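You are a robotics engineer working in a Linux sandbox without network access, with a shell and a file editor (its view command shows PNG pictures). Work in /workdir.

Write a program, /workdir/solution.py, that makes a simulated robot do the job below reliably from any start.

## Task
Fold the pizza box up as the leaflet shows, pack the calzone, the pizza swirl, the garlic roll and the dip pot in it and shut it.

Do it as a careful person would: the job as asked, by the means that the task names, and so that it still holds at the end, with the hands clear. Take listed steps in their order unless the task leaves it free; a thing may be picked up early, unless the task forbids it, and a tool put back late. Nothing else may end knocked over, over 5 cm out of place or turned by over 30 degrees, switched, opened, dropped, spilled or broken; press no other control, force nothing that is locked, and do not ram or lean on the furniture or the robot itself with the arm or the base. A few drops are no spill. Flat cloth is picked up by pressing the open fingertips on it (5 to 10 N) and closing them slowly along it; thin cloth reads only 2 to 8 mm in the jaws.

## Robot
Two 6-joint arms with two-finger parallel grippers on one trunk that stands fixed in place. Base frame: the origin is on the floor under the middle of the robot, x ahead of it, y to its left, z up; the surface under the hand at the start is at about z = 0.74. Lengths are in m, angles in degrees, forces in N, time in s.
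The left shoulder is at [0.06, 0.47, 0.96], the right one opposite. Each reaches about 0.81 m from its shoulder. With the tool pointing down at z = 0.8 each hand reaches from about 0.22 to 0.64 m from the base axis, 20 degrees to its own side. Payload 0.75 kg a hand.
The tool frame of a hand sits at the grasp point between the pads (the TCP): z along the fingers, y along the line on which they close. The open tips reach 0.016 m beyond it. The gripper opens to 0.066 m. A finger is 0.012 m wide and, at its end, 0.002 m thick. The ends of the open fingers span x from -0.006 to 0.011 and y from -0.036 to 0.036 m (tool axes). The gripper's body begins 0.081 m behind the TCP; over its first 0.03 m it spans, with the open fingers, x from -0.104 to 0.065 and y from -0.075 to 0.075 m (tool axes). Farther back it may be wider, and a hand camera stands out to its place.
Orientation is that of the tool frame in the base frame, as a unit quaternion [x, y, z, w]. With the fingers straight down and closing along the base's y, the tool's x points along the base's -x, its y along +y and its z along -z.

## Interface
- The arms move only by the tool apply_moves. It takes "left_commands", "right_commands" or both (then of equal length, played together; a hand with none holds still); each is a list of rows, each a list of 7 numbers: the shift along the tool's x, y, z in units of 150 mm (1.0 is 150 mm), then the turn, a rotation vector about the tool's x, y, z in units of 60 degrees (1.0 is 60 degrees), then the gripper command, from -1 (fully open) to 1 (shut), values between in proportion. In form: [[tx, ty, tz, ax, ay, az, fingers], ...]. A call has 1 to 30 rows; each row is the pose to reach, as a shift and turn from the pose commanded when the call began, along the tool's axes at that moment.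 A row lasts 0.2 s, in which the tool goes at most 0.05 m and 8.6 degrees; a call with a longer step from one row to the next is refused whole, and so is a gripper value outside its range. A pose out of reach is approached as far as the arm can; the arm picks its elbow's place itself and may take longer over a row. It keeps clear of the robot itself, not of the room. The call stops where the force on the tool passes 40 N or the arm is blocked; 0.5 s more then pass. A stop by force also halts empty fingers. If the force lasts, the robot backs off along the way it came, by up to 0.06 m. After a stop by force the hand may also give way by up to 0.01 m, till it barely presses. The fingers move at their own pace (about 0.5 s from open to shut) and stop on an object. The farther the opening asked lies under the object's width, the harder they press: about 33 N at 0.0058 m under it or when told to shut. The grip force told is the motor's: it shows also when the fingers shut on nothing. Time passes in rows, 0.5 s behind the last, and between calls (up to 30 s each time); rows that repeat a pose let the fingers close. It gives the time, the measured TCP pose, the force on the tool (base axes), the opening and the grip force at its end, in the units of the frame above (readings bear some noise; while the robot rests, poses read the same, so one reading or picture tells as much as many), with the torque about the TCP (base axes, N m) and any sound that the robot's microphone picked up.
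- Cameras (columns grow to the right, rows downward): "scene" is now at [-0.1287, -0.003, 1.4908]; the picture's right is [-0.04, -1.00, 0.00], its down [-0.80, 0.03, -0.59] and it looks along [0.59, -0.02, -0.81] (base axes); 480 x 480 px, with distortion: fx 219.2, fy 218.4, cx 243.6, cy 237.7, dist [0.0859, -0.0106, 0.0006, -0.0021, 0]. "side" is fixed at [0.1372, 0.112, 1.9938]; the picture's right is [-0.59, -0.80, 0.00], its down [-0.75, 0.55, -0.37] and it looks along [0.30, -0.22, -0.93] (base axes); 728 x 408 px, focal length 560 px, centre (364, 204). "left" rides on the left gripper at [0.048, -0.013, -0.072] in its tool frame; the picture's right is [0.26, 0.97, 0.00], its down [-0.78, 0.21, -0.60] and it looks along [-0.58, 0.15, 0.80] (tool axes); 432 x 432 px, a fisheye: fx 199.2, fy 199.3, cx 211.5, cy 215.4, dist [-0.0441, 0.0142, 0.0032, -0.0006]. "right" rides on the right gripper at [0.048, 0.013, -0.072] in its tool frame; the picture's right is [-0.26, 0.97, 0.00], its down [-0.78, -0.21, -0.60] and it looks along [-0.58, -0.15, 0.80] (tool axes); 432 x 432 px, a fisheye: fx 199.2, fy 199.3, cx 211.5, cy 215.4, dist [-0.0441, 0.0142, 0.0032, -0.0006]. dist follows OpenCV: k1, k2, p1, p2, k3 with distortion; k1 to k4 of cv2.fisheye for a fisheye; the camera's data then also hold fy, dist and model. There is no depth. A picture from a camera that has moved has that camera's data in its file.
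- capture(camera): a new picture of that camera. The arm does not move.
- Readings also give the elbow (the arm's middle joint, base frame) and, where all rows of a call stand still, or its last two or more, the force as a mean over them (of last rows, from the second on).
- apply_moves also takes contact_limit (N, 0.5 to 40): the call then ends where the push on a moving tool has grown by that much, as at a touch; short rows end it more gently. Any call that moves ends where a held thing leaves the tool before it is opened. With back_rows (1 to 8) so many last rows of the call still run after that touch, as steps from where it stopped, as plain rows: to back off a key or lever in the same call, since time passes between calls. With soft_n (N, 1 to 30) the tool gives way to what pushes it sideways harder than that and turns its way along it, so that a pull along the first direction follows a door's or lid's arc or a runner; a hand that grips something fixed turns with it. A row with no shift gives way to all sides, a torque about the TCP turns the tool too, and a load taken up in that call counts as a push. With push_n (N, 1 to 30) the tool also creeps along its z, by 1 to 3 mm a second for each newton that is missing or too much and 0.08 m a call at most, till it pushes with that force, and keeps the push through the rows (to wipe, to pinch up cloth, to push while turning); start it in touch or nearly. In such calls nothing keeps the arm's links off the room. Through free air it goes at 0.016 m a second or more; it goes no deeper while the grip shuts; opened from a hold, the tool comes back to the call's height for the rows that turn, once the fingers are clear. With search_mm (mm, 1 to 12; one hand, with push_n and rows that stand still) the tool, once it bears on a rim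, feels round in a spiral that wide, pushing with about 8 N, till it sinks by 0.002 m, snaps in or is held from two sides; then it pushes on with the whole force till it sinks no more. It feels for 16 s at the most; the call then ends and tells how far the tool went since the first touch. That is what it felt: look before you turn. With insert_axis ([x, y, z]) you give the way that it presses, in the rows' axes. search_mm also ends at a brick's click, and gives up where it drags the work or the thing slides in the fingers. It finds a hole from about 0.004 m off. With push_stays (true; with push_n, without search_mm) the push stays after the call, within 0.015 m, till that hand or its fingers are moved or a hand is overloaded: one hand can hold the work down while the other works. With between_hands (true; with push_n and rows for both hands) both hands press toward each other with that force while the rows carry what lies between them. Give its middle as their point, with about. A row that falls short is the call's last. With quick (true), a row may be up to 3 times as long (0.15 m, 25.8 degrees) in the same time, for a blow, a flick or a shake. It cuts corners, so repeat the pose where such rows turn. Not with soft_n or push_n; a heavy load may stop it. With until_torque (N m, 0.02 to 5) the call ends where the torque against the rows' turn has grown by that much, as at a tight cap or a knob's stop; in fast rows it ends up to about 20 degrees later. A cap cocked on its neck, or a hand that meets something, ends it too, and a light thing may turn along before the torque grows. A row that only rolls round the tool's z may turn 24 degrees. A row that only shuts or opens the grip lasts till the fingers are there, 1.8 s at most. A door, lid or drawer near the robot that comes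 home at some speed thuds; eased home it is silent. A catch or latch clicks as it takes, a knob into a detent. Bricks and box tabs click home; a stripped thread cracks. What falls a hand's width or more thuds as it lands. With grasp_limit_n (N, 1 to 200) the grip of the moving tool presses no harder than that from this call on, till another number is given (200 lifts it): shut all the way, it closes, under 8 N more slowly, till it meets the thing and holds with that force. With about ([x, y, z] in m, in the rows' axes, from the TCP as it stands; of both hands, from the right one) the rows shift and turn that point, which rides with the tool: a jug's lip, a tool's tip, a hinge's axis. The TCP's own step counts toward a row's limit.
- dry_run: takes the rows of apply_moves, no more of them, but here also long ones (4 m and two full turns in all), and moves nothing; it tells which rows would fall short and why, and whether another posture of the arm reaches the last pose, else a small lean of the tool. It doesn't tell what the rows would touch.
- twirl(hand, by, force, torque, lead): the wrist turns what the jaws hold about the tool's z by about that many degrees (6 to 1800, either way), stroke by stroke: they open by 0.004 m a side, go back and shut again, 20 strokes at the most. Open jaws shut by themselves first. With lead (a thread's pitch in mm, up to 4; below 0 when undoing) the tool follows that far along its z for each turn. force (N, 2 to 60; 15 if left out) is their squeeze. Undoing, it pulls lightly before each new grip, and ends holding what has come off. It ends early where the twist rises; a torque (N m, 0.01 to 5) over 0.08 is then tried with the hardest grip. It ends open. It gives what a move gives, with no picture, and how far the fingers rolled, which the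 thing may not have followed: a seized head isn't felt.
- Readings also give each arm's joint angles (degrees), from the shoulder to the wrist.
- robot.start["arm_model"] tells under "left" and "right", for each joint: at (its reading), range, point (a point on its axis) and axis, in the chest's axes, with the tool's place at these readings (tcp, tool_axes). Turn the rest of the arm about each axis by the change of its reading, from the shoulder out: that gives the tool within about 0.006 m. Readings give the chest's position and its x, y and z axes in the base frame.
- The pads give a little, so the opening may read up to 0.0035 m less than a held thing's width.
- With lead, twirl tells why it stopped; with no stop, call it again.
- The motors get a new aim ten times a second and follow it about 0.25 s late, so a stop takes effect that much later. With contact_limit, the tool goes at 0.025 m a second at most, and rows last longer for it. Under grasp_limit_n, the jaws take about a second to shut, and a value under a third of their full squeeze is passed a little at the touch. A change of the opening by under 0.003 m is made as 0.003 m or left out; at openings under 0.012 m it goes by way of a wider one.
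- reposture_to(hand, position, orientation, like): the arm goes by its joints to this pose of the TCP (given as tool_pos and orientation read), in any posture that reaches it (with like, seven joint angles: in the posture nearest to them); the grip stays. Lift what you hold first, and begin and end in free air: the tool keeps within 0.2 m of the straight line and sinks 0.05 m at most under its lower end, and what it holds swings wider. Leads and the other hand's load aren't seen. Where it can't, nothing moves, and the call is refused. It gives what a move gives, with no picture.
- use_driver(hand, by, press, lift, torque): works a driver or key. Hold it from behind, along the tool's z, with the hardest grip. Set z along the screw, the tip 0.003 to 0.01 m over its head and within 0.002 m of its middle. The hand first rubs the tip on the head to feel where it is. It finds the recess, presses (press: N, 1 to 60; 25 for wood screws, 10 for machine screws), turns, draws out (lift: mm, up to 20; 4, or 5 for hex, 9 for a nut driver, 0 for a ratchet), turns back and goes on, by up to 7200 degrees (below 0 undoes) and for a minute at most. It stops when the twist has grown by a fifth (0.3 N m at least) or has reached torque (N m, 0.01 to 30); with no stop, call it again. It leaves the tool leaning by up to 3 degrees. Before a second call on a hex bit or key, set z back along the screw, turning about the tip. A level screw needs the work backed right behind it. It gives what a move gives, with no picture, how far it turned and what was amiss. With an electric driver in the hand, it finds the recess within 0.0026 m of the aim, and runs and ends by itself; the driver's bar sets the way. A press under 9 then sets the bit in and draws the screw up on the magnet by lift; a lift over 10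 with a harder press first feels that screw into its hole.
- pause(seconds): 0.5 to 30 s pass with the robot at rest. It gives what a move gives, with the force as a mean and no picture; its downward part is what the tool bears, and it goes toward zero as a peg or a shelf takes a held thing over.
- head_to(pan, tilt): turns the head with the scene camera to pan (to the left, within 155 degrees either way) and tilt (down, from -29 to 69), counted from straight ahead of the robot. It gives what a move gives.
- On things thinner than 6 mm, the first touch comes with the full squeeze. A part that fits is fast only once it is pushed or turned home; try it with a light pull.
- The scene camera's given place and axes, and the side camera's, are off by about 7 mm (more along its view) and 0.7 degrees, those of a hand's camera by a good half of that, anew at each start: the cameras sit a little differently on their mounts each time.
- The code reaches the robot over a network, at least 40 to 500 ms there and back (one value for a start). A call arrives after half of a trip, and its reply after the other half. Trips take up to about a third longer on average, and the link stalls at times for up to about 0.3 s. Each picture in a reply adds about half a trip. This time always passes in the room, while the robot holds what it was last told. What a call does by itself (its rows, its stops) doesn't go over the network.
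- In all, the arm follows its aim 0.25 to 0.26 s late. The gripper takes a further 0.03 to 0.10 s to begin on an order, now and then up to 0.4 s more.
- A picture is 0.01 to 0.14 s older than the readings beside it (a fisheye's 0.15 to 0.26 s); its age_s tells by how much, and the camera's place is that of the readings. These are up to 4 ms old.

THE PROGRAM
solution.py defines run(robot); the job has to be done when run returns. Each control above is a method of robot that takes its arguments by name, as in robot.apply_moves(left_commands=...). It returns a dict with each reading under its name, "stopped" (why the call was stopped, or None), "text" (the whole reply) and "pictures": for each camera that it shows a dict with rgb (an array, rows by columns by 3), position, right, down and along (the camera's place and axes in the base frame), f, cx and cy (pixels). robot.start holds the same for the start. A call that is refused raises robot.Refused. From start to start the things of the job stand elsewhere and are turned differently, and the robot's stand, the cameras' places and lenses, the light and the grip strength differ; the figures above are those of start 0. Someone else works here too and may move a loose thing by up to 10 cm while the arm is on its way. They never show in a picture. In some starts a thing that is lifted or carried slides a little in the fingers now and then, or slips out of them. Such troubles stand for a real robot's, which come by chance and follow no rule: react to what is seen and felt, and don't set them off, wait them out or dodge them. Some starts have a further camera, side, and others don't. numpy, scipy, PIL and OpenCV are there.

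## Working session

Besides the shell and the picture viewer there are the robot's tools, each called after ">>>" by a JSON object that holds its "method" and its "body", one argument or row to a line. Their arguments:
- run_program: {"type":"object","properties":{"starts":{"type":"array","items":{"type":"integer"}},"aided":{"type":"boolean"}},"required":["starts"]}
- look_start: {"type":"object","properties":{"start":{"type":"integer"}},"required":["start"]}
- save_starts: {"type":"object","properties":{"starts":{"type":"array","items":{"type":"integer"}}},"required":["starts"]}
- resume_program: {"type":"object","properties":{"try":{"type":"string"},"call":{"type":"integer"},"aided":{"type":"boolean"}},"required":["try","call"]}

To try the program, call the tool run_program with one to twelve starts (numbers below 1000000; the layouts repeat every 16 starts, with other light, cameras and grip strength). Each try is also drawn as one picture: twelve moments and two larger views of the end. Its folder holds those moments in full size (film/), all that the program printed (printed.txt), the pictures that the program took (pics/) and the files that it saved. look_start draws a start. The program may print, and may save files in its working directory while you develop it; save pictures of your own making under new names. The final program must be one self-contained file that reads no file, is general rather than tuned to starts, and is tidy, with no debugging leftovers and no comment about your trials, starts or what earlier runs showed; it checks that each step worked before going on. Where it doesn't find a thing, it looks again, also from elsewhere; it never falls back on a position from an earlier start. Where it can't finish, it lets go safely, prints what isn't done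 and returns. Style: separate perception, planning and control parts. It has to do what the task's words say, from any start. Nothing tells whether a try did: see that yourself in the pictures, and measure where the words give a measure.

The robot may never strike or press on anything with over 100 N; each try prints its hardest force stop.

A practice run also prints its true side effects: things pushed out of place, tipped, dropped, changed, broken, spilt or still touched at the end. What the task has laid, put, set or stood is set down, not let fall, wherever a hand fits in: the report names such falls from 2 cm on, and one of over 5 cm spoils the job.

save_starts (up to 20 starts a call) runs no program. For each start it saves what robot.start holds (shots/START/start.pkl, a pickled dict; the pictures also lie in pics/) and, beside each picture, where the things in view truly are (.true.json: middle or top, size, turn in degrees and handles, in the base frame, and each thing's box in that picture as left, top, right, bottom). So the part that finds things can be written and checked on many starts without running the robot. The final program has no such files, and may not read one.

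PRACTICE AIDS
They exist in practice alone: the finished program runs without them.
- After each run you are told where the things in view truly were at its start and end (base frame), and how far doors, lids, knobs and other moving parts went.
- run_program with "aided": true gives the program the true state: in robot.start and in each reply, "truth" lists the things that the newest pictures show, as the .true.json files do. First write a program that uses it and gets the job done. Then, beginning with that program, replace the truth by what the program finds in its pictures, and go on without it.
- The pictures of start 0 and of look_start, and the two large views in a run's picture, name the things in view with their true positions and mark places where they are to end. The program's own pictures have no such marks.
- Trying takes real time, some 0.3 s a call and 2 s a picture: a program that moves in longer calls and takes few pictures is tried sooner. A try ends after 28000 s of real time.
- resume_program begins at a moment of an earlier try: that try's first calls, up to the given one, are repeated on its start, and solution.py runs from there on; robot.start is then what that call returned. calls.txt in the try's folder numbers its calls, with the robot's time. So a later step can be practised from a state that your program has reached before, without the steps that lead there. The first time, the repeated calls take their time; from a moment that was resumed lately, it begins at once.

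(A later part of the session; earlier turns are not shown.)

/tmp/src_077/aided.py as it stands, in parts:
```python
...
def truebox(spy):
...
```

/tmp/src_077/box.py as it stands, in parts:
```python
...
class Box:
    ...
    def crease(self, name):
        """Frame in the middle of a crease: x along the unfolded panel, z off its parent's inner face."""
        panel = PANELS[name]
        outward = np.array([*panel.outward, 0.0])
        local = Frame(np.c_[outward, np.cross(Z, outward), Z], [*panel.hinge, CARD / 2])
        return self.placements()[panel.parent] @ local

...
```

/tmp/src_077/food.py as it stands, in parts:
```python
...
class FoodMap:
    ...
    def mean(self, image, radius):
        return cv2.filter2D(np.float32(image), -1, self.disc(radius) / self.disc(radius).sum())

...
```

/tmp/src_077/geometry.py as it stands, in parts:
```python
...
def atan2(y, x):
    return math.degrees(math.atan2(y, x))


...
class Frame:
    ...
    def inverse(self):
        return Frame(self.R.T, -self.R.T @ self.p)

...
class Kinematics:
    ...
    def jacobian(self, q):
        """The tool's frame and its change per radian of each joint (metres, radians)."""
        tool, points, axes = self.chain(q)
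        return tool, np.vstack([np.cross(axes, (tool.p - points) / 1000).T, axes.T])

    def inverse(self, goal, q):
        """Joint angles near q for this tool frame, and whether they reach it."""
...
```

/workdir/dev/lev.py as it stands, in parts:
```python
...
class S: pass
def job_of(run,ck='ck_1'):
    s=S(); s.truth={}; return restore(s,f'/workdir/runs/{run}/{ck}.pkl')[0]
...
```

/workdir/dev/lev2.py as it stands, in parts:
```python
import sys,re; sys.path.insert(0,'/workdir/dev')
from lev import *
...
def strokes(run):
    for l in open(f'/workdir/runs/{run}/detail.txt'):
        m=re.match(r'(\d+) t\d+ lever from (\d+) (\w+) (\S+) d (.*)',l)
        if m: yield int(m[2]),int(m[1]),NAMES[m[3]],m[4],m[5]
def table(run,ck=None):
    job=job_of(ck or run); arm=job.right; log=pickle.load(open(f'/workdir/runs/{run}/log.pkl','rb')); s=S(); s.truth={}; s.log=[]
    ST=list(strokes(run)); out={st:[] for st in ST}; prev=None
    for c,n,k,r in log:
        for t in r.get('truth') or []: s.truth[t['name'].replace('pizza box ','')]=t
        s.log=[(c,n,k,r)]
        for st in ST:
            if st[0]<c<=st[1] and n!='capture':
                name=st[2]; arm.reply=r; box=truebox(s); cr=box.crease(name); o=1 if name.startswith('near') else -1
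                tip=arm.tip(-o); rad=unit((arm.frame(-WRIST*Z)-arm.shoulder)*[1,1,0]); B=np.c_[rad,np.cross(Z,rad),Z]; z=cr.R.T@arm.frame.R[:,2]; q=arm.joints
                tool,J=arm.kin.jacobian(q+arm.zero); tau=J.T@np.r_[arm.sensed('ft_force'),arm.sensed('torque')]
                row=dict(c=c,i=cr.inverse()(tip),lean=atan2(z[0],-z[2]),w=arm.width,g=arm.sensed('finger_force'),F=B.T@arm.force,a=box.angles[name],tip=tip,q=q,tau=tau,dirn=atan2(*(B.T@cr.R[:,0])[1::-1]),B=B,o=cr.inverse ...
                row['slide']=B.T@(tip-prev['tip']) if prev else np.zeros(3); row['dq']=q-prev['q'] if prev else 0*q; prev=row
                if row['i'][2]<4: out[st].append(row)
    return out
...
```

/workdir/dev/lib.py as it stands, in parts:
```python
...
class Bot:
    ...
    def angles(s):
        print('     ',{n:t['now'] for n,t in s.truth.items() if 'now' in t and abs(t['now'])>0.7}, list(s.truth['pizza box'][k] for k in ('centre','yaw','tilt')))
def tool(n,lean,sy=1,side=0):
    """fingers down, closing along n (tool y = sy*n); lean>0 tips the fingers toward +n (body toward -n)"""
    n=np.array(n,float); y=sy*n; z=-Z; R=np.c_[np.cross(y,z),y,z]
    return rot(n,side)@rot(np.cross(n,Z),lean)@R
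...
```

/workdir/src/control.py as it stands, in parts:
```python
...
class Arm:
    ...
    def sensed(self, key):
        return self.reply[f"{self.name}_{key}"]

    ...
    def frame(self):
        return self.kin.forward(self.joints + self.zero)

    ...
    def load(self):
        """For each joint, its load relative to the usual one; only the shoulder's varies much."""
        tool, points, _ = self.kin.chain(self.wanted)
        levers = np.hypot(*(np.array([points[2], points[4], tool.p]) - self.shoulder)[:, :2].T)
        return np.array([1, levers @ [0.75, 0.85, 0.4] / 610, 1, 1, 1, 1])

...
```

```bash
cd /workdir; python dev/lev4.py 081
```

```text
start13  far si 0>10>0    i17 z-1.1 dz 0.6 dw-0.7 g17 slant -0>  0 yaw -0>  1 F  12   5  26 tz 0.05 mv 0 0 -0.0
start13  far si 0>9>0     i14 z-1.4 dz 1.2 dw-0.7 g17 slant  3>  2 yaw -1>  0 F  12   5  26 tz 0.09 mv -2 2 -0.9
start13  far si 0>9>0     i16 z-2.2 dz 1.9 dw-1.0 g17 slant -1> -0 yaw -1>  2 F  12   6  25 tz 0.10 mv -1 1 -0.3
start13  far si 0>6>1     i17 z-0.8 dz 0.1 dw-0.6 g 9 slant  2>  2 yaw -0> -0 F   4   1  27 tz-0.16 mv 0 0 -0.3
start13  far si 1>14>0    i16 z-1.2 dz 0.4 dw-1.0 g18 slant  2>  2 yaw -1> -0 F  13   5  26 tz 0.09 mv 0 0 0.0
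start13  near s 0>3>1   S i17 z-0.7 dz 0.2 dw-0.3 g 9 slant  0>  0 yaw -1>  0 F   2  -0  26 tz 0.03 mv 0 0 0.0
start13  near s 1>9>0     i17 z-0.0 dz 0.2 dw-1.0 g17 slant  0>  0 yaw -1>  1 F  11   6  31 tz-0.08 mv 0 0 -0.3
start13  near s 0>5>1     i17 z 0.8 dz-0.6 dw-1.0 g12 slant  0>  0 yaw -1>  0 F   8   4  32 tz-0.05 mv -1 0 0.0
start13  near s 1>8>0     i14 z-1.8 dz 1.6 dw-0.7 g17 slant -0>  0 yaw -1> -0 F  11   5  31 tz-0.12 mv 1 0 0.3
start13  near s 0>11>0    i17 z-0.5 dz 0.6 dw-2.1 g18 slant  0>  0 yaw -2> -0 F  12   6  31 tz 0.22 mv 0 0 0.3
start13  near s 0>8>1     i16 z 0.0 dz 0.2 dw-2.0 g17 slant  0>  0 yaw -1>  1 F  11   6  32 tz-0.08 mv 0 1 0.0
start13  far wi 0>34>12   i25 z-2.1 dz-0.1 dw-1.7 g18 slant -0>  0 yaw  2>  2 F  14   2  26 tz-0.06 mv 0 0 0.0
start13  flap   0>15>1    i26 z-1.3 dz 0.7 dw-2.4 g17 slant  0>  0 yaw  1>  1 F   8  -2  29 tz-0.31 mv 0 0 0.0
start13  flap   1>7>1     i25 z-0.5 dz 1.0 dw-7.9 g14 slant  0>  0 yaw -0> -2 F   8   2  25 tz-0.21 mv 1 0 0.0
start13  flap   1>12>1    i26 z-1.8 dz 1.7 dw-3.0 g17 slant  0>  0 yaw  0>  3 F   7  -4  27 tz 0.02 mv 1 0 -1.0
start13  flap   1>12>1    i26 z-1.6 dz 1.7 dw-2.4 g17 slant  0>  1 yaw  1>  2 F   8  -5  26 tz-0.01 mv -1 0 1.0
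start13  flap   1>9>2     i26 z-1.1 dz 1.0 dw-1.3 g15 slant -0>  0 yaw  1>  2 F   9  -5  25 tz-0.26 mv 0 0 0.0
start13  flap   2>11>1    i26 z-2.0 dz-0.0 dw-1.0 g 7 slant  0>  0 yaw  0>  1 F  -1  -0  15 tz 0.22 mv 0 0 0.0
start14  far si 0>25>8    i17 z-2.2 dz-0.2 dw-1.1 g19 slant -0>  0 yaw -1> -1 F  11   7  25 tz-0.07 mv 0 0 0.3
start14  near s 0>16>1    i14 z-1.5 dz 0.7 dw-1.0 g18 slant -0>  0 yaw -2> -1 F   8   7  34 tz-0.08 mv 6 -2 2.3
start14  near s 1>37>16   i14 z-4.3 dz 0.2 dw-1.1 g18 slant -1> -0 yaw -1> -2 F  10   7  32 tz 0.22 mv 9 -1 4.1
start14  far wi 0>12>0    i26 z-0.6 dz-0.2 dw-2.1 g17 slant -0> -0 yaw  1>  1 F  13   4  26 tz 0.16 mv -2 1 0.4
start14  far wi 0>8>1     i25 z-1.1 dz-0.1 dw-0.4 g 7 slant -0> -0 yaw  1>  1 F   3   3  13 tz 0.07 mv 0 0 0.0
start14  far wi 1>12>0    i25 z-2.0 dz 0.8 dw-1.4 g17 slant -0> -0 yaw  1>  2 F  13   5  25 tz 0.21 mv -1 1 0.2
start14  far wi 0>8>1     i25 z-0.8 dz 0.3 dw-1.8 g15 slant -0> -0 yaw  1>  0 F  13   4  25 tz-0.25 mv 0 0 -0.4
start14  far wi 1>12>0    i26 z-1.1 dz 0.1 dw-1.4 g 7 slant -0>  0 yaw  2>  1 F   2   3  13 tz 0.13 mv 0 0 0.0
start14  far wi 0>26>8    i25 z-0.7 dz-0.6 dw-2.2 g18 slant -0>  0 yaw  1>  1 F  13   5  26 tz-0.10 mv 0 0 0.0
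start14  flap   0>28>8  S i21 z-1.7 dz 0.1 dw-1.4 g19 slant  0>  1 yaw -0> -0 F  11  -5  30 tz 0.12 mv -4 10 2.0
start4   far si 0>13>0    i17 z-2.1 dz 1.1 dw-1.1 g17 slant -0> -0 yaw -0>  1 F  12   6  26 tz 0.03 mv 0 1 -0.3
start4   far si 0>9>0     i17 z-2.2 dz 1.6 dw-0.7 g16 slant -0> -0 yaw -1>  2 F  11   6  26 tz 0.15 mv -3 4 -2.5
start4   far si 0>10>0  S i17 z-2.0 dz 1.4 dw-0.8 g17 slant -0>  1 yaw -0>  0 F  13   5  25 tz-0.28 mv -3 3 -1.7
start4   far si 0>9>0     i17 z-2.0 dz 1.3 dw-0.7 g16 slant -0>  0 yaw -1>  1 F  11   6  26 tz 0.18 mv -3 5 -2.2
start4   far si 0>9>0     i17 z-2.2 dz 1.4 dw-0.7 g16 slant -1> -0 yaw -0>  1 F  11   6  26 tz 0.08 mv -2 3 -1.6
start4   far si 0>11>0    i17 z-2.3 dz 1.9 dw-1.2 g17 slant  0>  1 yaw -1> -1 F  12   6  26 tz-0.29 mv -2 2 -1.6
start4   near s 0>10>0    i16 z-0.8 dz 0.9 dw-1.1 g17 slant  0>  0 yaw -1>  0 F  10   6  31 tz 0.13 mv 0 0 0.0
start4   near s 0>9>0     i17 z-0.3 dz-0.2 dw-0.7 g17 slant -0> -0 yaw -2> -1 F   9   8  30 tz-0.19 mv 0 0 0.0
start4   near s 0>9>0     i17 z 0.1 dz-0.2 dw-0.7 g16 slant  0>  0 yaw -1> -0 F   9   6  32 tz-0.16 mv 1 0 0.0
start4   near s 0>9>0     i17 z-0.4 dz-0.0 dw-1.1 g16 slant  0> -0 yaw -1> -1 F   9   7  29 tz-0.18 mv 1 0 0.1
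start4   near s 0>8>0     i17 z 1.2 dz-1.2 dw-1.1 g16 slant -0> -0 yaw -1> -1 F   9   7  32 tz-0.15 mv 1 1 0.7
start4   far wi 0>9>1     i26 z-1.4 dz 0.1 dw-1.1 g14 slant  0>  0 yaw  2>  2 F  13   4  23 tz 0.12 mv 0 0 0.0
start4   far wi 1>9>1     i26 z-1.4 dz 0.5 dw-1.1 g14 slant -0>  0 yaw  2>  2 F  14   3  25 tz-0.13 mv 0 0 0.0
start4   far wi 1>14>1    i25 z-1.5 dz 0.5 dw-1.1 g17 slant -0>  0 yaw  3>  2 F  14   4  25 tz-0.10 mv 0 0 0.0
start4   far wi 1>12>2    i25 z-2.1 dz 0.5 dw-0.7 g16 slant  0>  0 yaw  2>  2 F  12   5  26 tz 0.22 mv 1 0 -1.0
start4   far wi 2>12>2    i25 z-2.3 dz 0.3 dw-0.7 g16 slant  0>  0 yaw  1>  1 F  13   3  26 tz-0.17 mv -2 1 -1.0
start4   far wi 2>16>3    i25 z-2.1 dz 1.5 dw-2.2 g16 slant  0>  0 yaw  2>  1 F  13   5  26 tz-0.12 mv -2 -1 -1.0
start4   flap   1>9>0     i26 z-1.4 dz 0.8 dw-0.7 g14 slant  0>  1 yaw  2>  2 F  12  -6  34 tz-0.21 mv 0 0 0.0
start4   flap   0>7>0   S i26 z-0.6 dz 0.4 dw-2.6 g11 slant -0>  0 yaw  0>  1 F   9  -3  26 tz-0.01 mv 0 0 0.0
start4   flap   0>14>0    i22 z-2.0 dz 1.4 dw-3.0 g17 slant  0>  1 yaw -0>  2 F  13  -5  34 tz-0.26 mv 0 1 0.0
start4   flap   0>50>25   i22 z-2.7 dz 1.2 dw-3.4 g17 slant -0>  0 yaw -0>  1 F  12  -5  32 tz-0.28 mv 1 0 0.0
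```

```bash
cd /workdir; cat > /tmp/t9.py <<'E'
import sys,glob; sys.path.insert(0,'/workdir/dev')
from lev2 import *
D=[]
for run in sorted(r.split('/')[-1] for a in ('077','078','079','080','081') for r in glob.glob('/workdir/runs/'+a+'*')):
    job=job_of(run); arm=job.right; log=pickle.load(open(f'/workdir/runs/{run}/log.pkl','rb')); s=S(); s.truth={}; s.log=[]
    ST=list(strokes(run)); out={st:[] for st in ST}
    for c,n,k,r in log:
        for t in r.get('truth') or []: s.truth[t['name'].replace('pizza box ','')]=t
        s.log=[(c,n,k,r)]
        for st in ST:
            if st[0]<c<=st[1] and n!='capture':
                name=st[2]; arm.reply=r; box=truebox(s); cr=box.crease(name); o=1 if name.startswith('near') else -1
                tip=arm.tip(-o); T=cr.R.T@arm.frame.R; z=T[:,2]; y=T[:,1]*o; q=arm.joints; J=arm.kin.jacobian(q+arm.zero)[1]
                F=np.array(arm.sensed('ft_force')); M=np.array(arm.sensed('torque'))
                if cr.inverse()(tip)[2]<4: out[st].append(dict(a=box.angles[name],g=arm.sensed('finger_force'),w=arm.width,lean=atan2(z[0],-z[2]),slant=atan2(z[1],-z[2]),yaw=atan2(y[1],y[0]),F=cr.R.T@F,M=cr.R.T@M,tau=J.T@np.r_[F,M],q=q,p=box.place,stop=r['stopped'],tip=tip,otip=arm.tip(o),cr=cr.R))
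    for st,R in out.items():
        op=[k for k,r in enumerate(R[:10]) if r['g']<1.5]
        if not op: continue
        R=R[op[-1]+1:]; H=[]
        for r in R:
            if r['g']<3 or r['a']>22: break
            H.append(r)
        if len(H)<3: continue
        L=PANELS[st[2]].length; i=H[0]['w']*cos(H[0]['lean'])-L
        for r in H: r['z']=-(-i+r['w']*cos(r['lean']))*sin(r['a'])+(1.5+r['w']*sin(r['lean']))*cos(r['a']); r['i']=i
        D.append((run,st,H))
pickle.dump(D,open('/tmp/lev.pkl','wb')); print(len(D))
E
python /tmp/t9.py; cat > /tmp/t10.py <<'E'
import pickle,numpy as np
np.set_printoptions(precision=2,suppress=True,linewidth=200)
D=pickle.load(open('/tmp/lev.pkl','rb'))
for name in ('far side','near side','far wing','flap'):
    X=[];y=[]
    for run,st,H in D:
        if st[2]!=name: continue
        for a,b in zip(H[1:],H[2:]):
            if a['g']<10 or a['i']<8 or not 5<a['a']<15 or a['z']-H[1]['z']>0.6: continue
            dq=b['q']-a['q']
            X.append([a['a'],a['z'],a['i'],b['g'],*b['F'],*b['M'],b['slant']-a['slant'],b['yaw']-a['yaw'],a['yaw'],b['lean']-a['lean'],dq[5],dq[3],a['M'][2]]); y.append(b['z']-a['z'])
    X=np.array(X);y=np.array(y); s=y>0.3
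    print(name,len(y),s.sum())
    for n,x in zip('a z i g Fx Fy Fz Mx My Mz dslant dyaw yaw dlean dq5 dq3 Mz0'.split(),X.T): print('  %s %.2f/%.2f (%.2f/%.2f)'%(n,x[~s].mean(),x[s].mean(),x[~s].std(),x[s].std()),end='')
    print()
E
python /tmp/t10.py
```

```text
179
far side 132 27
  a 8.44/9.58 (2.53/2.31)  z -1.97/-2.15 (1.12/0.86)  i 14.37/14.34 (2.30/2.22)  g 16.78/16.61 (1.91/1.98)  Fx 12.46/11.24 (1.74/2.19)  Fy 5.43/5.93 (2.01/2.13)  Fz 26.07/25.84 (2.05/1.39)  Mx -0.26/-0.14 (0.20/0.17)  My 0.98/1.00 (0.11/0.11)  Mz 0.13/-0.26 (0.42/0.50)  dslant 0.10/-0.06 (0.23/0.31)  dyaw 0.02/0.65 (0.19/0.84)  yaw 0.48/0.54 (0.60/0.81)  dlean 1.34/1.89 (0.42/0.44)  dq5 1.46/1.60 (0.54/0.82)  dq3 -1.42/-2.24 (0.58/0.68)  Mz0 0.04/0.42 (0.35/0.51)
near side 116 25
  a 8.47/8.57 (2.45/2.44)  z -1.52/-1.07 (1.17/0.74)  i 14.07/14.16 (1.72/2.00)  g 17.27/17.17 (1.92/1.92)  Fx 9.80/9.94 (2.00/1.96)  Fy 5.30/5.84 (4.29/2.56)  Fz 29.51/29.03 (3.02/2.78)  Mx 0.14/0.09 (0.16/0.13)  My 1.02/0.94 (0.12/0.11)  Mz -0.02/-0.12 (0.43/0.46)  dslant 0.03/0.06 (0.19/0.36)  dyaw -0.01/0.16 (0.19/0.61)  yaw -1.48/-1.32 (0.78/0.76)  dlean 1.35/1.42 (0.44/0.43)  dq5 -1.78/-2.07 (0.48/0.56)  dq3 1.52/1.59 (0.52/0.53)  Mz0 -0.06/0.08 (0.38/0.51)
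far wing 140 25
  a 8.59/10.20 (2.56/1.98)  z -2.06/-1.95 (0.58/0.62)  i 20.08/19.79 (4.71/5.27)  g 16.35/16.63 (1.89/1.88)  Fx 13.86/13.16 (1.81/1.92)  Fy 2.75/3.78 (2.36/2.27)  Fz 25.05/25.82 (2.18/1.76)  Mx -0.15/-0.13 (0.12/0.14)  My 0.96/0.96 (0.13/0.12)  Mz 0.07/-0.14 (0.47/0.64)  dslant 0.03/-0.09 (0.24/0.28)  dyaw 0.02/0.25 (0.32/1.04)  yaw 0.82/0.91 (1.04/1.03)  dlean 1.41/1.68 (0.28/0.42)  dq5 1.47/2.01 (1.32/1.35)  dq3 -1.22/-1.96 (1.06/1.10)  Mz0 -0.01/0.20 (0.36/0.61)
flap 85 17
  a 8.63/8.58 (2.57/1.68)  z -1.66/-1.15 (0.79/0.42)  i 21.94/22.37 (4.28/5.32)  g 16.49/16.59 (1.73/1.51)  Fx 9.47/7.53 (2.85/3.76)  Fy -4.29/-5.67 (4.07/2.68)  Fz 28.07/28.51 (3.63/3.70)  Mx -0.11/-0.07 (0.09/0.05)  My 0.91/0.94 (0.14/0.22)  Mz 0.08/-0.04 (0.45/0.51)  dslant 0.07/0.13 (0.23/0.19)  dyaw 0.07/0.55 (0.34/1.17)  yaw 0.81/1.12 (0.75/0.92)  dlean 1.49/1.56 (0.30/0.32)  dq5 3.43/3.46 (1.04/0.54)  dq3 -2.76/-3.18 (0.90/0.75)  Mz0 0.07/0.23 (0.39/0.52)
```

```bash
cd /workdir; cat > /tmp/t11.py <<'E'
import pickle,numpy as np,sys
D=pickle.load(open('/tmp/lev.pkl','rb'))
for run,st,H in D:
    if (run[:3] in ('078',) and run[4:] in ('start13','start4')) or (run[:3]=='081' and st[2]=='far side' and run[4:]=='start4'):
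        print(run,st[2][:6],st[3],' '.join('%.0f:%+.1f/%+.1f%s'%(r['a'],r['tau'][5],r['yaw']-H[0]['yaw'],'*' if k>1 and r['z']-H[k-1]['z']>0.3 else '') for k,r in enumerate(H)))
E
python /tmp/t11.py
```

```text
078_start13 far si 0>14>0 1:+0.1/+0.0 4:-0.2/-0.1 5:-0.1/-0.1 7:+0.2/-0.0 9:-0.6/-0.2 11:+0.5/+1.2* 12:-0.6/+0.4* 14:+0.4/+0.7*
078_start13 far si 0>14>0 2:+0.0/+0.0 4:-0.3/+0.0 6:+0.3/+0.1 7:-0.5/+0.2 8:+0.4/+0.3 10:-0.8/-0.3 12:+0.5/+1.1* 13:-0.8/+0.6 14:+0.5/+2.4*
078_start13 far si 0>16>2 2:+0.1/+0.0 5:-0.3/-0.2 6:-0.1/-0.1 8:+0.2/+0.1 10:-0.6/-0.0 11:+0.4/+1.2* 13:-0.6/+1.1 15:+0.4/+1.7* 16:-0.7/+0.2*
078_start13 far si 2>42>20 4:+0.0/+0.0 6:-0.1/-0.0 8:-0.1/+0.0 10:+0.0/+0.0 11:-0.1/+0.0 13:-0.1/+0.1 16:-0.1/+0.1 18:-0.1/+0.1 20:-0.1/+0.1
078_start13 near s 0>12>0 1:-0.0/+0.0 3:-0.0/+0.2 4:+0.4/+0.2 6:-0.7/-0.3 7:+0.6/+0.0 8:-0.5/-0.2 10:+0.5/+0.5* 12:-0.4/+0.2*
078_start13 near s 0>39>17 1:-0.0/+0.0 3:+0.3/+0.1 5:-0.0/+0.1 7:+0.0/+0.5 8:-0.0/+0.4 10:+0.2/+0.1 12:-0.1/+0.2 15:+0.5/+0.0 17:-0.4/-0.1 20:+0.5/-0.0
078_start13 far wi 0>10>1 1:+0.0/+0.0 4:-0.1/+0.1 6:+0.2/+0.3 8:-0.7/+0.2 9:+0.7/+1.7* 10:-0.9/+0.0*
078_start13 far wi 1>10>1 1:-0.0/+0.0 3:-0.2/-0.0 5:+0.3/-0.3 6:-0.5/-0.6 8:+0.6/-0.1 10:-1.0/-0.2
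078_start13 far wi 1>18>3 1:-0.0/+0.0 3:-0.0/+0.0 5:+0.1/+0.1 7:-0.2/+0.1 9:+0.1/+0.1 12:-0.2/+0.1 14:+0.3/+0.2 18:-0.6/+0.1
078_start13 flap 0>18>3 1:-0.1/+0.0 4:-0.1/+0.0 6:+0.0/-0.1 8:-0.2/-0.1 10:-0.0/-0.1 13:-0.0/-0.1 16:+0.0/-0.1 18:-0.4/+0.1
078_start4 far si 0>9>0 1:+0.1/+0.0 4:-0.1/-0.2 5:-0.2/-0.1 7:+0.4/-0.2 8:-0.7/-0.1 9:+0.6/+0.9*
078_start4 far si 0>14>1 1:+0.1/+0.0 3:-0.1/-0.2 4:-0.0/-0.3 6:+0.1/-0.3 8:-0.5/-0.4 9:+0.5/-0.2 11:-0.6/-0.7* 13:+0.5/-0.1 14:-0.6/-0.8*
078_start4 far si 1>27>8 2:-0.0/+0.0 5:-0.2/+0.1 6:+0.3/+0.0 6:-0.1/+0.3 8:-0.3/+0.1 10:+0.4/+0.0 11:-0.6/-0.2 14:+0.6/+0.2 15:-0.7/+0.4 19:+0.6/+1.0* 22:-0.7/+1.0
078_start4 near s 0>14>2 1:-0.0/+0.0 3:+0.1/+0.1 4:+0.7/-0.1 7:-0.3/-0.2 8:+0.4/-0.0 10:-0.3/-0.1 11:+0.4/+0.1* 14:-0.5/+0.1 14:+0.5/+1.2*
078_start4 near s 2>38>17 4:-0.1/+0.0 6:+0.4/+0.3 7:-0.1/+0.2 9:+0.2/+0.2 11:-0.3/+0.2 12:+0.5/-0.1 14:-0.5/+0.1 15:+0.4/+0.4* 18:-0.5/+0.2 20:+0.5/+0.5
078_start4 far wi 0>17>3 1:+0.0/+0.0 4:-0.1/-0.0 6:+0.2/-0.9 8:-0.3/-0.8 10:+0.3/-0.9 12:-0.5/+0.0 14:+0.5/+0.0 17:-0.6/-0.7
078_start4 flap 0>17>3 1:-0.1/+0.0 3:+0.1/+0.0 4:-0.3/-0.7 6:+0.2/-0.5 7:-0.4/-0.7 9:+0.4/+0.0 11:-0.6/+0.1 13:+0.4/+1.3* 14:-0.5/+0.8* 17:+0.3/+1.4*
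081_start4 far si 0>13>0 1:-0.0/+0.0 4:+0.0/+0.0 5:-0.1/+0.0 8:-0.4/+0.3 9:+0.3/+0.3 10:-0.6/+0.2 13:+0.4/+1.4*
081_start4 far si 0>9>0 1:+0.1/+0.0 4:+0.4/+0.2 5:-0.7/+0.4 7:+0.6/+1.1* 7:-0.8/+0.9 9:+0.7/+2.9*
081_start4 far si 0>10>0 1:+0.1/+0.0 5:+0.3/+0.2 6:-0.5/-0.1 7:+0.4/+0.4 8:-0.6/+0.4 9:+0.5/+1.3* 10:-0.7/+0.5*
081_start4 far si 0>9>0 1:+0.1/+0.0 4:+0.4/+0.3 5:-0.7/+0.4 7:+0.6/+1.1* 8:-0.7/+1.2 9:+0.7/+1.9*
081_start4 far si 0>9>0 1:-0.0/+0.0 5:+0.3/+0.0 5:-0.5/+0.1 6:+0.5/+0.3 8:-0.8/+0.1* 9:+0.5/+1.6*
081_start4 far si 0>11>0 1:+0.2/+0.0 5:+0.4/+0.3 6:-0.6/+0.5 7:+0.4/+0.5 9:-0.7/+0.5 11:+0.6/+1.5* 11:-0.8/+0.6*
```

```bash
cd /workdir; cat > /tmp/t12.py <<'E'
import pickle,numpy as np,sys
np.set_printoptions(precision=2,suppress=True,linewidth=200)
D=pickle.load(open('/tmp/lev.pkl','rb'))
P=np.array([(a['tau'][5],b['tau'][5]) for run,st,H in D for a,b in zip(H[2:],H[3:]) if a['g']>11])
for lo,hi in((.05,.15),(.15,.25),(.25,.35),(.35,.5),(.5,1)):
    m=(abs(P[:,0])>lo)&(abs(P[:,0])<hi); print(lo,hi,m.sum(),np.median(P[m,1]/P[m,0]))
for name in ('far side','near side','far wing','flap'):
  for key,j in (('F',0),('F',1),('F',2),('M',0),('M',1)):
    d=np.array([(b[key][j]-a[key][j],c[key][j]-b[key][j]) for run,st,H in D if st[2]==name for a,b,c in zip(H[3:],H[4:],H[5:])])
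    print(name,key,j,'sd %.2f r %.2f'%(d.std(),np.corrcoef(d.T)[0,1]),end=' | ')
  print()
E
python /tmp/t12.py
```

```text
0.05 0.15 105 -1.37146308023313
0.15 0.25 108 -1.5899947524582425
0.25 0.35 91 -1.4783161301711796
0.35 0.5 199 -1.1943966460255455
0.5 1 242 -0.8327848217997708
far side F 0 sd 2.59 r -0.71 | far side F 1 sd 3.36 r -0.58 | far side F 2 sd 2.19 r -0.38 | far side M 0 sd 0.15 r -0.57 | far side M 1 sd 0.12 r -0.20 | 
near side F 0 sd 3.23 r -0.21 | near side F 1 sd 4.35 r -0.36 | near side F 2 sd 3.54 r 0.03 | near side M 0 sd 0.12 r -0.14 | near side M 1 sd 0.20 r -0.22 | 
far wing F 0 sd 3.77 r -0.01 | far wing F 1 sd 3.09 r -0.69 | far wing F 2 sd 3.96 r -0.23 | far wing M 0 sd 0.16 r -0.78 | far wing M 1 sd 0.25 r -0.23 | 
flap F 0 sd 3.77 r -0.55 | flap F 1 sd 3.38 r -0.45 | flap F 2 sd 5.92 r -0.13 | flap M 0 sd 0.12 r -0.27 | flap M 1 sd 0.21 r -0.06 | 
```

```bash
cd /workdir; cat > /tmp/t13.py <<'E'
import sys,glob; sys.path.insert(0,'/workdir/dev')
from lev2 import *
np.set_printoptions(precision=2,suppress=True,linewidth=200)
for run in ('081_start4','081_start13','081_start14','078_start10'):
    job=job_of(run); arm=job.right; log=pickle.load(open(f'/workdir/runs/{run}/log.pkl','rb')); prev=None; A=[]
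    for c,n,k,r in log:
        if n!='apply_moves' or 'right_commands' not in k: continue
        arm.reply=r; q=arm.joints; tool,J=arm.kin.jacobian(q); tau=J.T@np.r_[arm.sensed('ft_force'),arm.sensed('torque')]
        if prev is not None and tool.p[2]>TABLE+22 and abs(q[4])>25 and len(k['right_commands'])<8: A.append(np.r_[q-prev,tau])
        prev=q
    A=np.array(A); print(run,len(A),end=' ')
    for j in range(6):
        u,d=A[A[:,j]>0.6,6+j],A[A[:,j]<-0.6,6+j]; print('| %.2f %.2f (%.2f)'%(np.median(u),np.median(d),np.std(u)),end=' ')
    print()
E
python /tmp/t13.py
```

```text
081_start4 218 | -0.26 0.30 (0.74) | -0.93 1.30 (2.11) | -2.37 1.45 (3.58) | 0.08 -0.05 (0.21) | -0.07 -0.06 (1.46) | -0.07 0.07 (0.28) 
081_start13 200 | -0.31 0.33 (0.46) | -1.19 1.21 (1.41) | -1.79 1.69 (2.96) | 0.09 -0.02 (0.22) | 0.12 -0.23 (1.26) | -0.07 0.05 (0.13) 
081_start14 134 | -0.72 0.38 (1.47) | -0.52 1.60 (4.55) | -4.42 1.70 (3.81) | 0.08 -0.13 (0.61) | 0.51 -0.20 (1.55) | -0.08 0.08 (0.30) 
078_start10 75 | -0.40 0.30 (1.06) | 0.14 1.26 (0.88) | -2.34 1.45 (3.86) | 0.13 -0.20 (0.17) | 0.10 -1.13 (0.83) | -0.06 0.07 (0.26) 
```

```bash
cd /workdir; ls; wc -l src/*.py; cat solution.py; cat src/control.py
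```

```text
dev
pics
runs
shots
solution.py
src
src_old
src_v1
start0
    13 src/aided.py
   113 src/box.py
    79 src/calib.py
   242 src/control.py
    64 src/devjob.py
    22 src/exp.py
    38 src/exp2.py
    37 src/exp3.py
   116 src/food.py
   140 src/geometry.py
    39 src/harness.py
   686 src/job.py
   564 src/plans.py
   108 src/room.py
   297 src/vision.py
  2558 total
import sys; sys.path.insert(0,'/workdir/src')
from exp import *
def run(robot): drive(robot,cls=Exp,tries=1)
from plans import *

# ---------------------------------------------------------------------------
# Control: the arms
# ---------------------------------------------------------------------------

JOINT_STIFFNESS = np.array([58, 345, 295, 13, 48, 10.0])
JOINT_FRICTION = np.array([0.25, 0.15, 0.37, 0.3, 0.22, 0.3])


class Arm:
    """One arm, in true coordinates.

    `zero` holds the calibrated errors of the joint readings. Commands lead the wanted joint angles
    by the friction lag of each joint and by the give that the wanted wrench causes.
    """

    def __init__(self, robot, name):
        self.robot, self.name, self.reply = robot, name, robot.start
        chest = Frame(np.array(robot.start["chest axes"]).T, 1000 * np.array(robot.start["chest position"]))
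        self.kin = Kinematics(robot.start["arm_model"][name], Frame(p=chest.p))
        self.shoulder = self.kin.points[1]
        self.zero, self.mount = np.zeros(6), Frame()
        self.seat = self.reading.inverse() @ stated_frame(robot.start["pictures"][name])
        self.sag = np.array([0, -0.35, 0, 0, 0, 0])
        self.engaged, self.adrift, self.clicks = False, False, 0
        self.restart(self.width)

    def restart(self, width, commanded=None):
        """Go on from the measured pose, which after a stop is also the commanded one."""
        self.commanded = commanded or self.reading
        self.wanted = self.joints
        self.lead = np.zeros(6)
        self.aim = Aim(self.frame, width)

    def calibrate(self, zero, mount):
        self.zero, self.mount = zero, mount
        self.aim = replace(self.aim, frame=self.kin.forward(self.wanted + zero))

    def call(self, control, **arguments):
        self.reply = getattr(self.robot, control)(**arguments)
        self.clicks += str(self.reply.get("heard")).count("click")

    def sensed(self, key):
        return self.reply[f"{self.name}_{key}"]

    @property
    def reading(self):
        return Frame(Rotation.from_quat(self.sensed("orientation")).as_matrix(),
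                     1000 * np.array(self.sensed("tool_pos")))

    @property
    def joints(self):
        return self.kin.inverse(self.reading, np.array(self.sensed("joint angles"))[Kinematics.JOINTS])[0]

    @property
    def frame(self):
        return self.kin.forward(self.joints + self.zero)

    @property
    def width(self):
        return 1000 * self.sensed("grip_width")

    @property
    def force(self):
        return np.array(self.reply.get(f"{self.name}_mean force", self.sensed("ft_force")))

    def contact_force(self):
        """The force on the tool after a move, less what the friction of shoulder and elbow adds to the reading."""
        falling, rising = self.lag
        shoulder, elbow = ((2 * self.lead - falling - rising) / (rising - falling))[1:3].clip(-1, 1)
        return self.force - 6 * shoulder * Z - 6.5 * elbow * unit((self.aim.frame.p - self.shoulder) * [1, 1, 0])

    @property
    def load(self):
        """For each joint, its load relative to the usual one; only the shoulder's varies much."""
        tool, points, _ = self.kin.chain(self.wanted)
        levers = np.hypot(*(np.array([points[2], points[4], tool.p]) - self.shoulder)[:, :2].T)
        return np.array([1, levers @ [0.75, 0.85, 0.4] / 610, 1, 1, 1, 1])

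    @property
    def lag(self):
        """How far each joint stays behind its command when falling and when rising."""
        load = self.load
        return self.sag * load + np.outer([-1, 1], JOINT_FRICTION + [0, 0.48 * load[1], 0, 0, 0, 0])

    def tip(self, side=0):
        return self.frame(fingertip(side, self.width))

    def solve(self, path, q=None):
        """The aims and joint readings along a path, closer where a joint turns fast; None if the arm cannot follow."""
        q = (self.wanted if q is None else q) + self.zero
        aims, angles, ahead = [replace(self.aim, frame=self.kin.forward(q))], [], path[::-1]
        while ahead:
            following, reached = self.kin.inverse(ahead[-1].frame, q)
            if reached and np.abs(following - q).max() < 20:
                q = following
                aims.append(ahead.pop())
                angles.append(q - self.zero)
                continue
            between = aims[-1].way_to(ahead[-1], 0.5, 0.15)
            if len(between) < 2:
                return None
            ahead.append(between[len(between) // 2 - 1])
        return aims[1:], angles

    def posture(self, frame):
        """The joint readings for a tool frame with the elbow up and the wrist bent down, or None."""
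        away = frame(-WRIST * Z) - self.shoulder
        upper, forearm = np.degrees(link_slopes(away))
        q = np.array([atan2(away[1], away[0]) * self.kin.axes[0][2], 78.8 - upper, 11.2 + upper - forearm, 0, 0, 0])
        pitch = np.cross(self.kin.forward(q).R[:, 2], frame.R[:, 2])
        for joint, column, wanted in ((3, 1, pitch), (4, 2, frame.R[:, 2]), (5, 1, frame.R[:, 1])):
            tool, _, axes = self.kin.chain(q)
            q[joint] = atan2(np.cross(tool.R[:, column], wanted) @ axes[joint], tool.R[:, column] @ wanted)
        q, reached = self.kin.inverse(frame, q)
        return q - self.zero if reached else None

    def flight(self, aim, start):
        """The aims and joint readings on a way joint by joint, no lower or farther ahead than its ends; None if out of reach."""
        goal, first = self.posture(aim.frame), self.kin.forward(start + self.zero)
        if goal is None:
            return None
        shares = np.linspace(0, 1, 2 + int(max(np.abs(goal - start).max() / 7, norm(aim.frame.p - first.p) / 40)))[1:]
        angles = [start + (goal - start) * s for s in shares]
        for i, q in enumerate(angles):
            frame = self.kin.forward(q + self.zero)
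            shift = (X * min(0, max(aim.frame.p[0], first.p[0]) + 20 - frame.p[0])
                     + Z * max(0, min(aim.frame.p[2], first.p[2]) - frame.p[2]))
            if norm(shift) > 5:
                angles[i] = self.kin.inverse(frame.shifted(shift), q + self.zero)[0] - self.zero
        return [Aim(self.kin.forward(q + self.zero), aim.width) for q in angles], angles

    def fly(self, aim):
        flight = self.flight(aim, self.wanted)
        if flight is None:
            raise Failure(f"the {self.name} arm cannot reach {np.round(aim.frame.p)}")
        self.play(*flight, 0)

    def move(self, *aims, step=25, swing=6, hold=1, **options):
        """Go through the aims on straight lines."""
        path = []
        for aim in aims:
            path += (path[-1] if path else self.aim).way_to(aim, step, swing)
        way = self.solve(path)
        if way is None:
            raise Failure(f"the {self.name} arm cannot reach {np.round(aims[-1].frame.p)}")
        self.play(*way, hold, **options)

    def reach(self, *aims, **options):
        """Move to a point in free air and get there exactly."""
        self.move(*aims, **options)
        self.learn()
        self.settle()

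    def grip(self, width, rows=4, **options):
        self.move(replace(self.aim, width=width), hold=rows, **options)

    def wait(self, seconds):
        self.call("pause", seconds=seconds)

    def play(self, path, angles, hold, **options):
        rows, self.travel = [], np.zeros(6)
        for aim, q in zip(path, angles):
            change, self.wanted = q - self.wanted, q
            self.travel = np.where(change * self.travel < 0, 0, self.travel) + change
            lag = np.where(change < 0, *self.lag)
            self.lead = self.lead + np.clip(np.abs(change) / 0.15, 0, 1) * (lag - self.lead)
            rows.append(self.row(aim))
        self.aim = path[-1]
        self.send(rows + rows[-1:] * hold, **options)

    def row(self, aim):
        give = np.degrees(self.kin.jacobian(self.wanted + self.zero)[1].T @ aim.wrench / JOINT_STIFFNESS)
        return Aim(self.kin.forward(self.wanted + self.lead + give), aim.width)

    def send(self, rows, **options):
        """Play commands. A stop for a thing that left the fingers is passed over: holds are checked by the opening."""
        stops = 0
        while rows:
            steps = []
            for row in rows:
                steps += (steps[-1] if steps else Aim(self.commanded, row.width)).way_to(row, 48, 8.3)
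            batch, rows, back = steps[:30], steps[30:], self.commanded.inverse()
            commands = [[*(back @ row.frame).p / 150, *turn_vector((back @ row.frame).R) / 60,
                         float(np.clip(1 - 2 * row.width / OPEN, -1, 1))] for row in batch]
            self.call("apply_moves", **{f"{self.name}_commands": commands}, **options)
            self.commanded, stop = batch[-1].frame, self.reply["stopped"] or ""
            slip = re.search(r"row (\d+).*held thing left", stop)
            short = re.search(r"as far as the arm can: row (\d+)", self.reply["text"])
            if slip and stops < 4:
                self.commanded, rows, stops = self.reading, batch[min(int(slip[1]), len(batch)) - 1:] + rows, stops + 1
            elif stop:
                self.restart(batch[-1].width)
                raise Failure(f"the {self.name} arm {stop}")
            elif short:
                self.commanded, self.adrift = batch[min(int(short[1]), len(batch)) - 1].frame, True
                if norm(self.commanded.p - (batch + rows)[-1].frame.p) > 8:
                    self.restart(batch[-1].width, self.commanded)
                    raise Failure(f"the {self.name} arm fell short")
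                return

    def realign(self):
        """After a row that fell short, make the robot's commanded pose the one that is kept here."""
        if self.adrift:
            with suppress(self.robot.Refused):
                self.call("reposture_to", hand=self.name, position=list(self.commanded.p / 1000),
                          orientation=list(Rotation.from_matrix(self.commanded.R).as_quat()), like=list(self.sensed("joint angles")))
                self.adrift = False

    def learn(self):
        """Learn the joints' sag from a move through free air."""
        surprise = self.lead + self.wanted - self.joints - np.where(self.travel < 0, *self.lag)
        self.sag += 0.4 * surprise / self.load * ((np.abs(self.travel) > 0.3) & (np.abs(surprise) < 2))
        self.travel = np.zeros(6)

    def settle(self, tries=2, tolerance=0.8):
        """Nudge the joints that fell short."""
        for _ in range(tries):
            frame = self.frame
            if norm(frame.p - self.aim.frame.p) < tolerance and norm(turn_vector(frame.R @ self.aim.frame.R.T)) < 0.4:
                break
            short = self.wanted - self.joints
            lead = self.lead + short
            lead = np.where(short > 0, np.maximum(lead, self.lag[1]), np.minimum(lead, self.lag[0]))
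            self.lead = self.lead + np.clip(np.abs(short) / 0.15, 0, 1) * (lead - self.lead)
            self.send([self.row(self.aim)] * 2)

    def rest(self):
        """Take the lead out of the command, so that the arm does not creep on while it stands."""
        self.lead = self.lag.mean(0)
        self.send([self.row(self.aim)])

    def shoot(self):
        """A picture from the hand's camera, taken at rest."""
        self.wait(0.5)
        picture = self.robot.capture(camera=self.name)["pictures"][self.name]
        return Shot(picture, self.kin, self.kin.inverse(stated_frame(picture) @ self.seat.inverse(), self.joints)[0], self.seat)

    def view(self):
        shot = self.shoot()
        return View(shot.picture, shot.frame(self.zero, self.mount))
```

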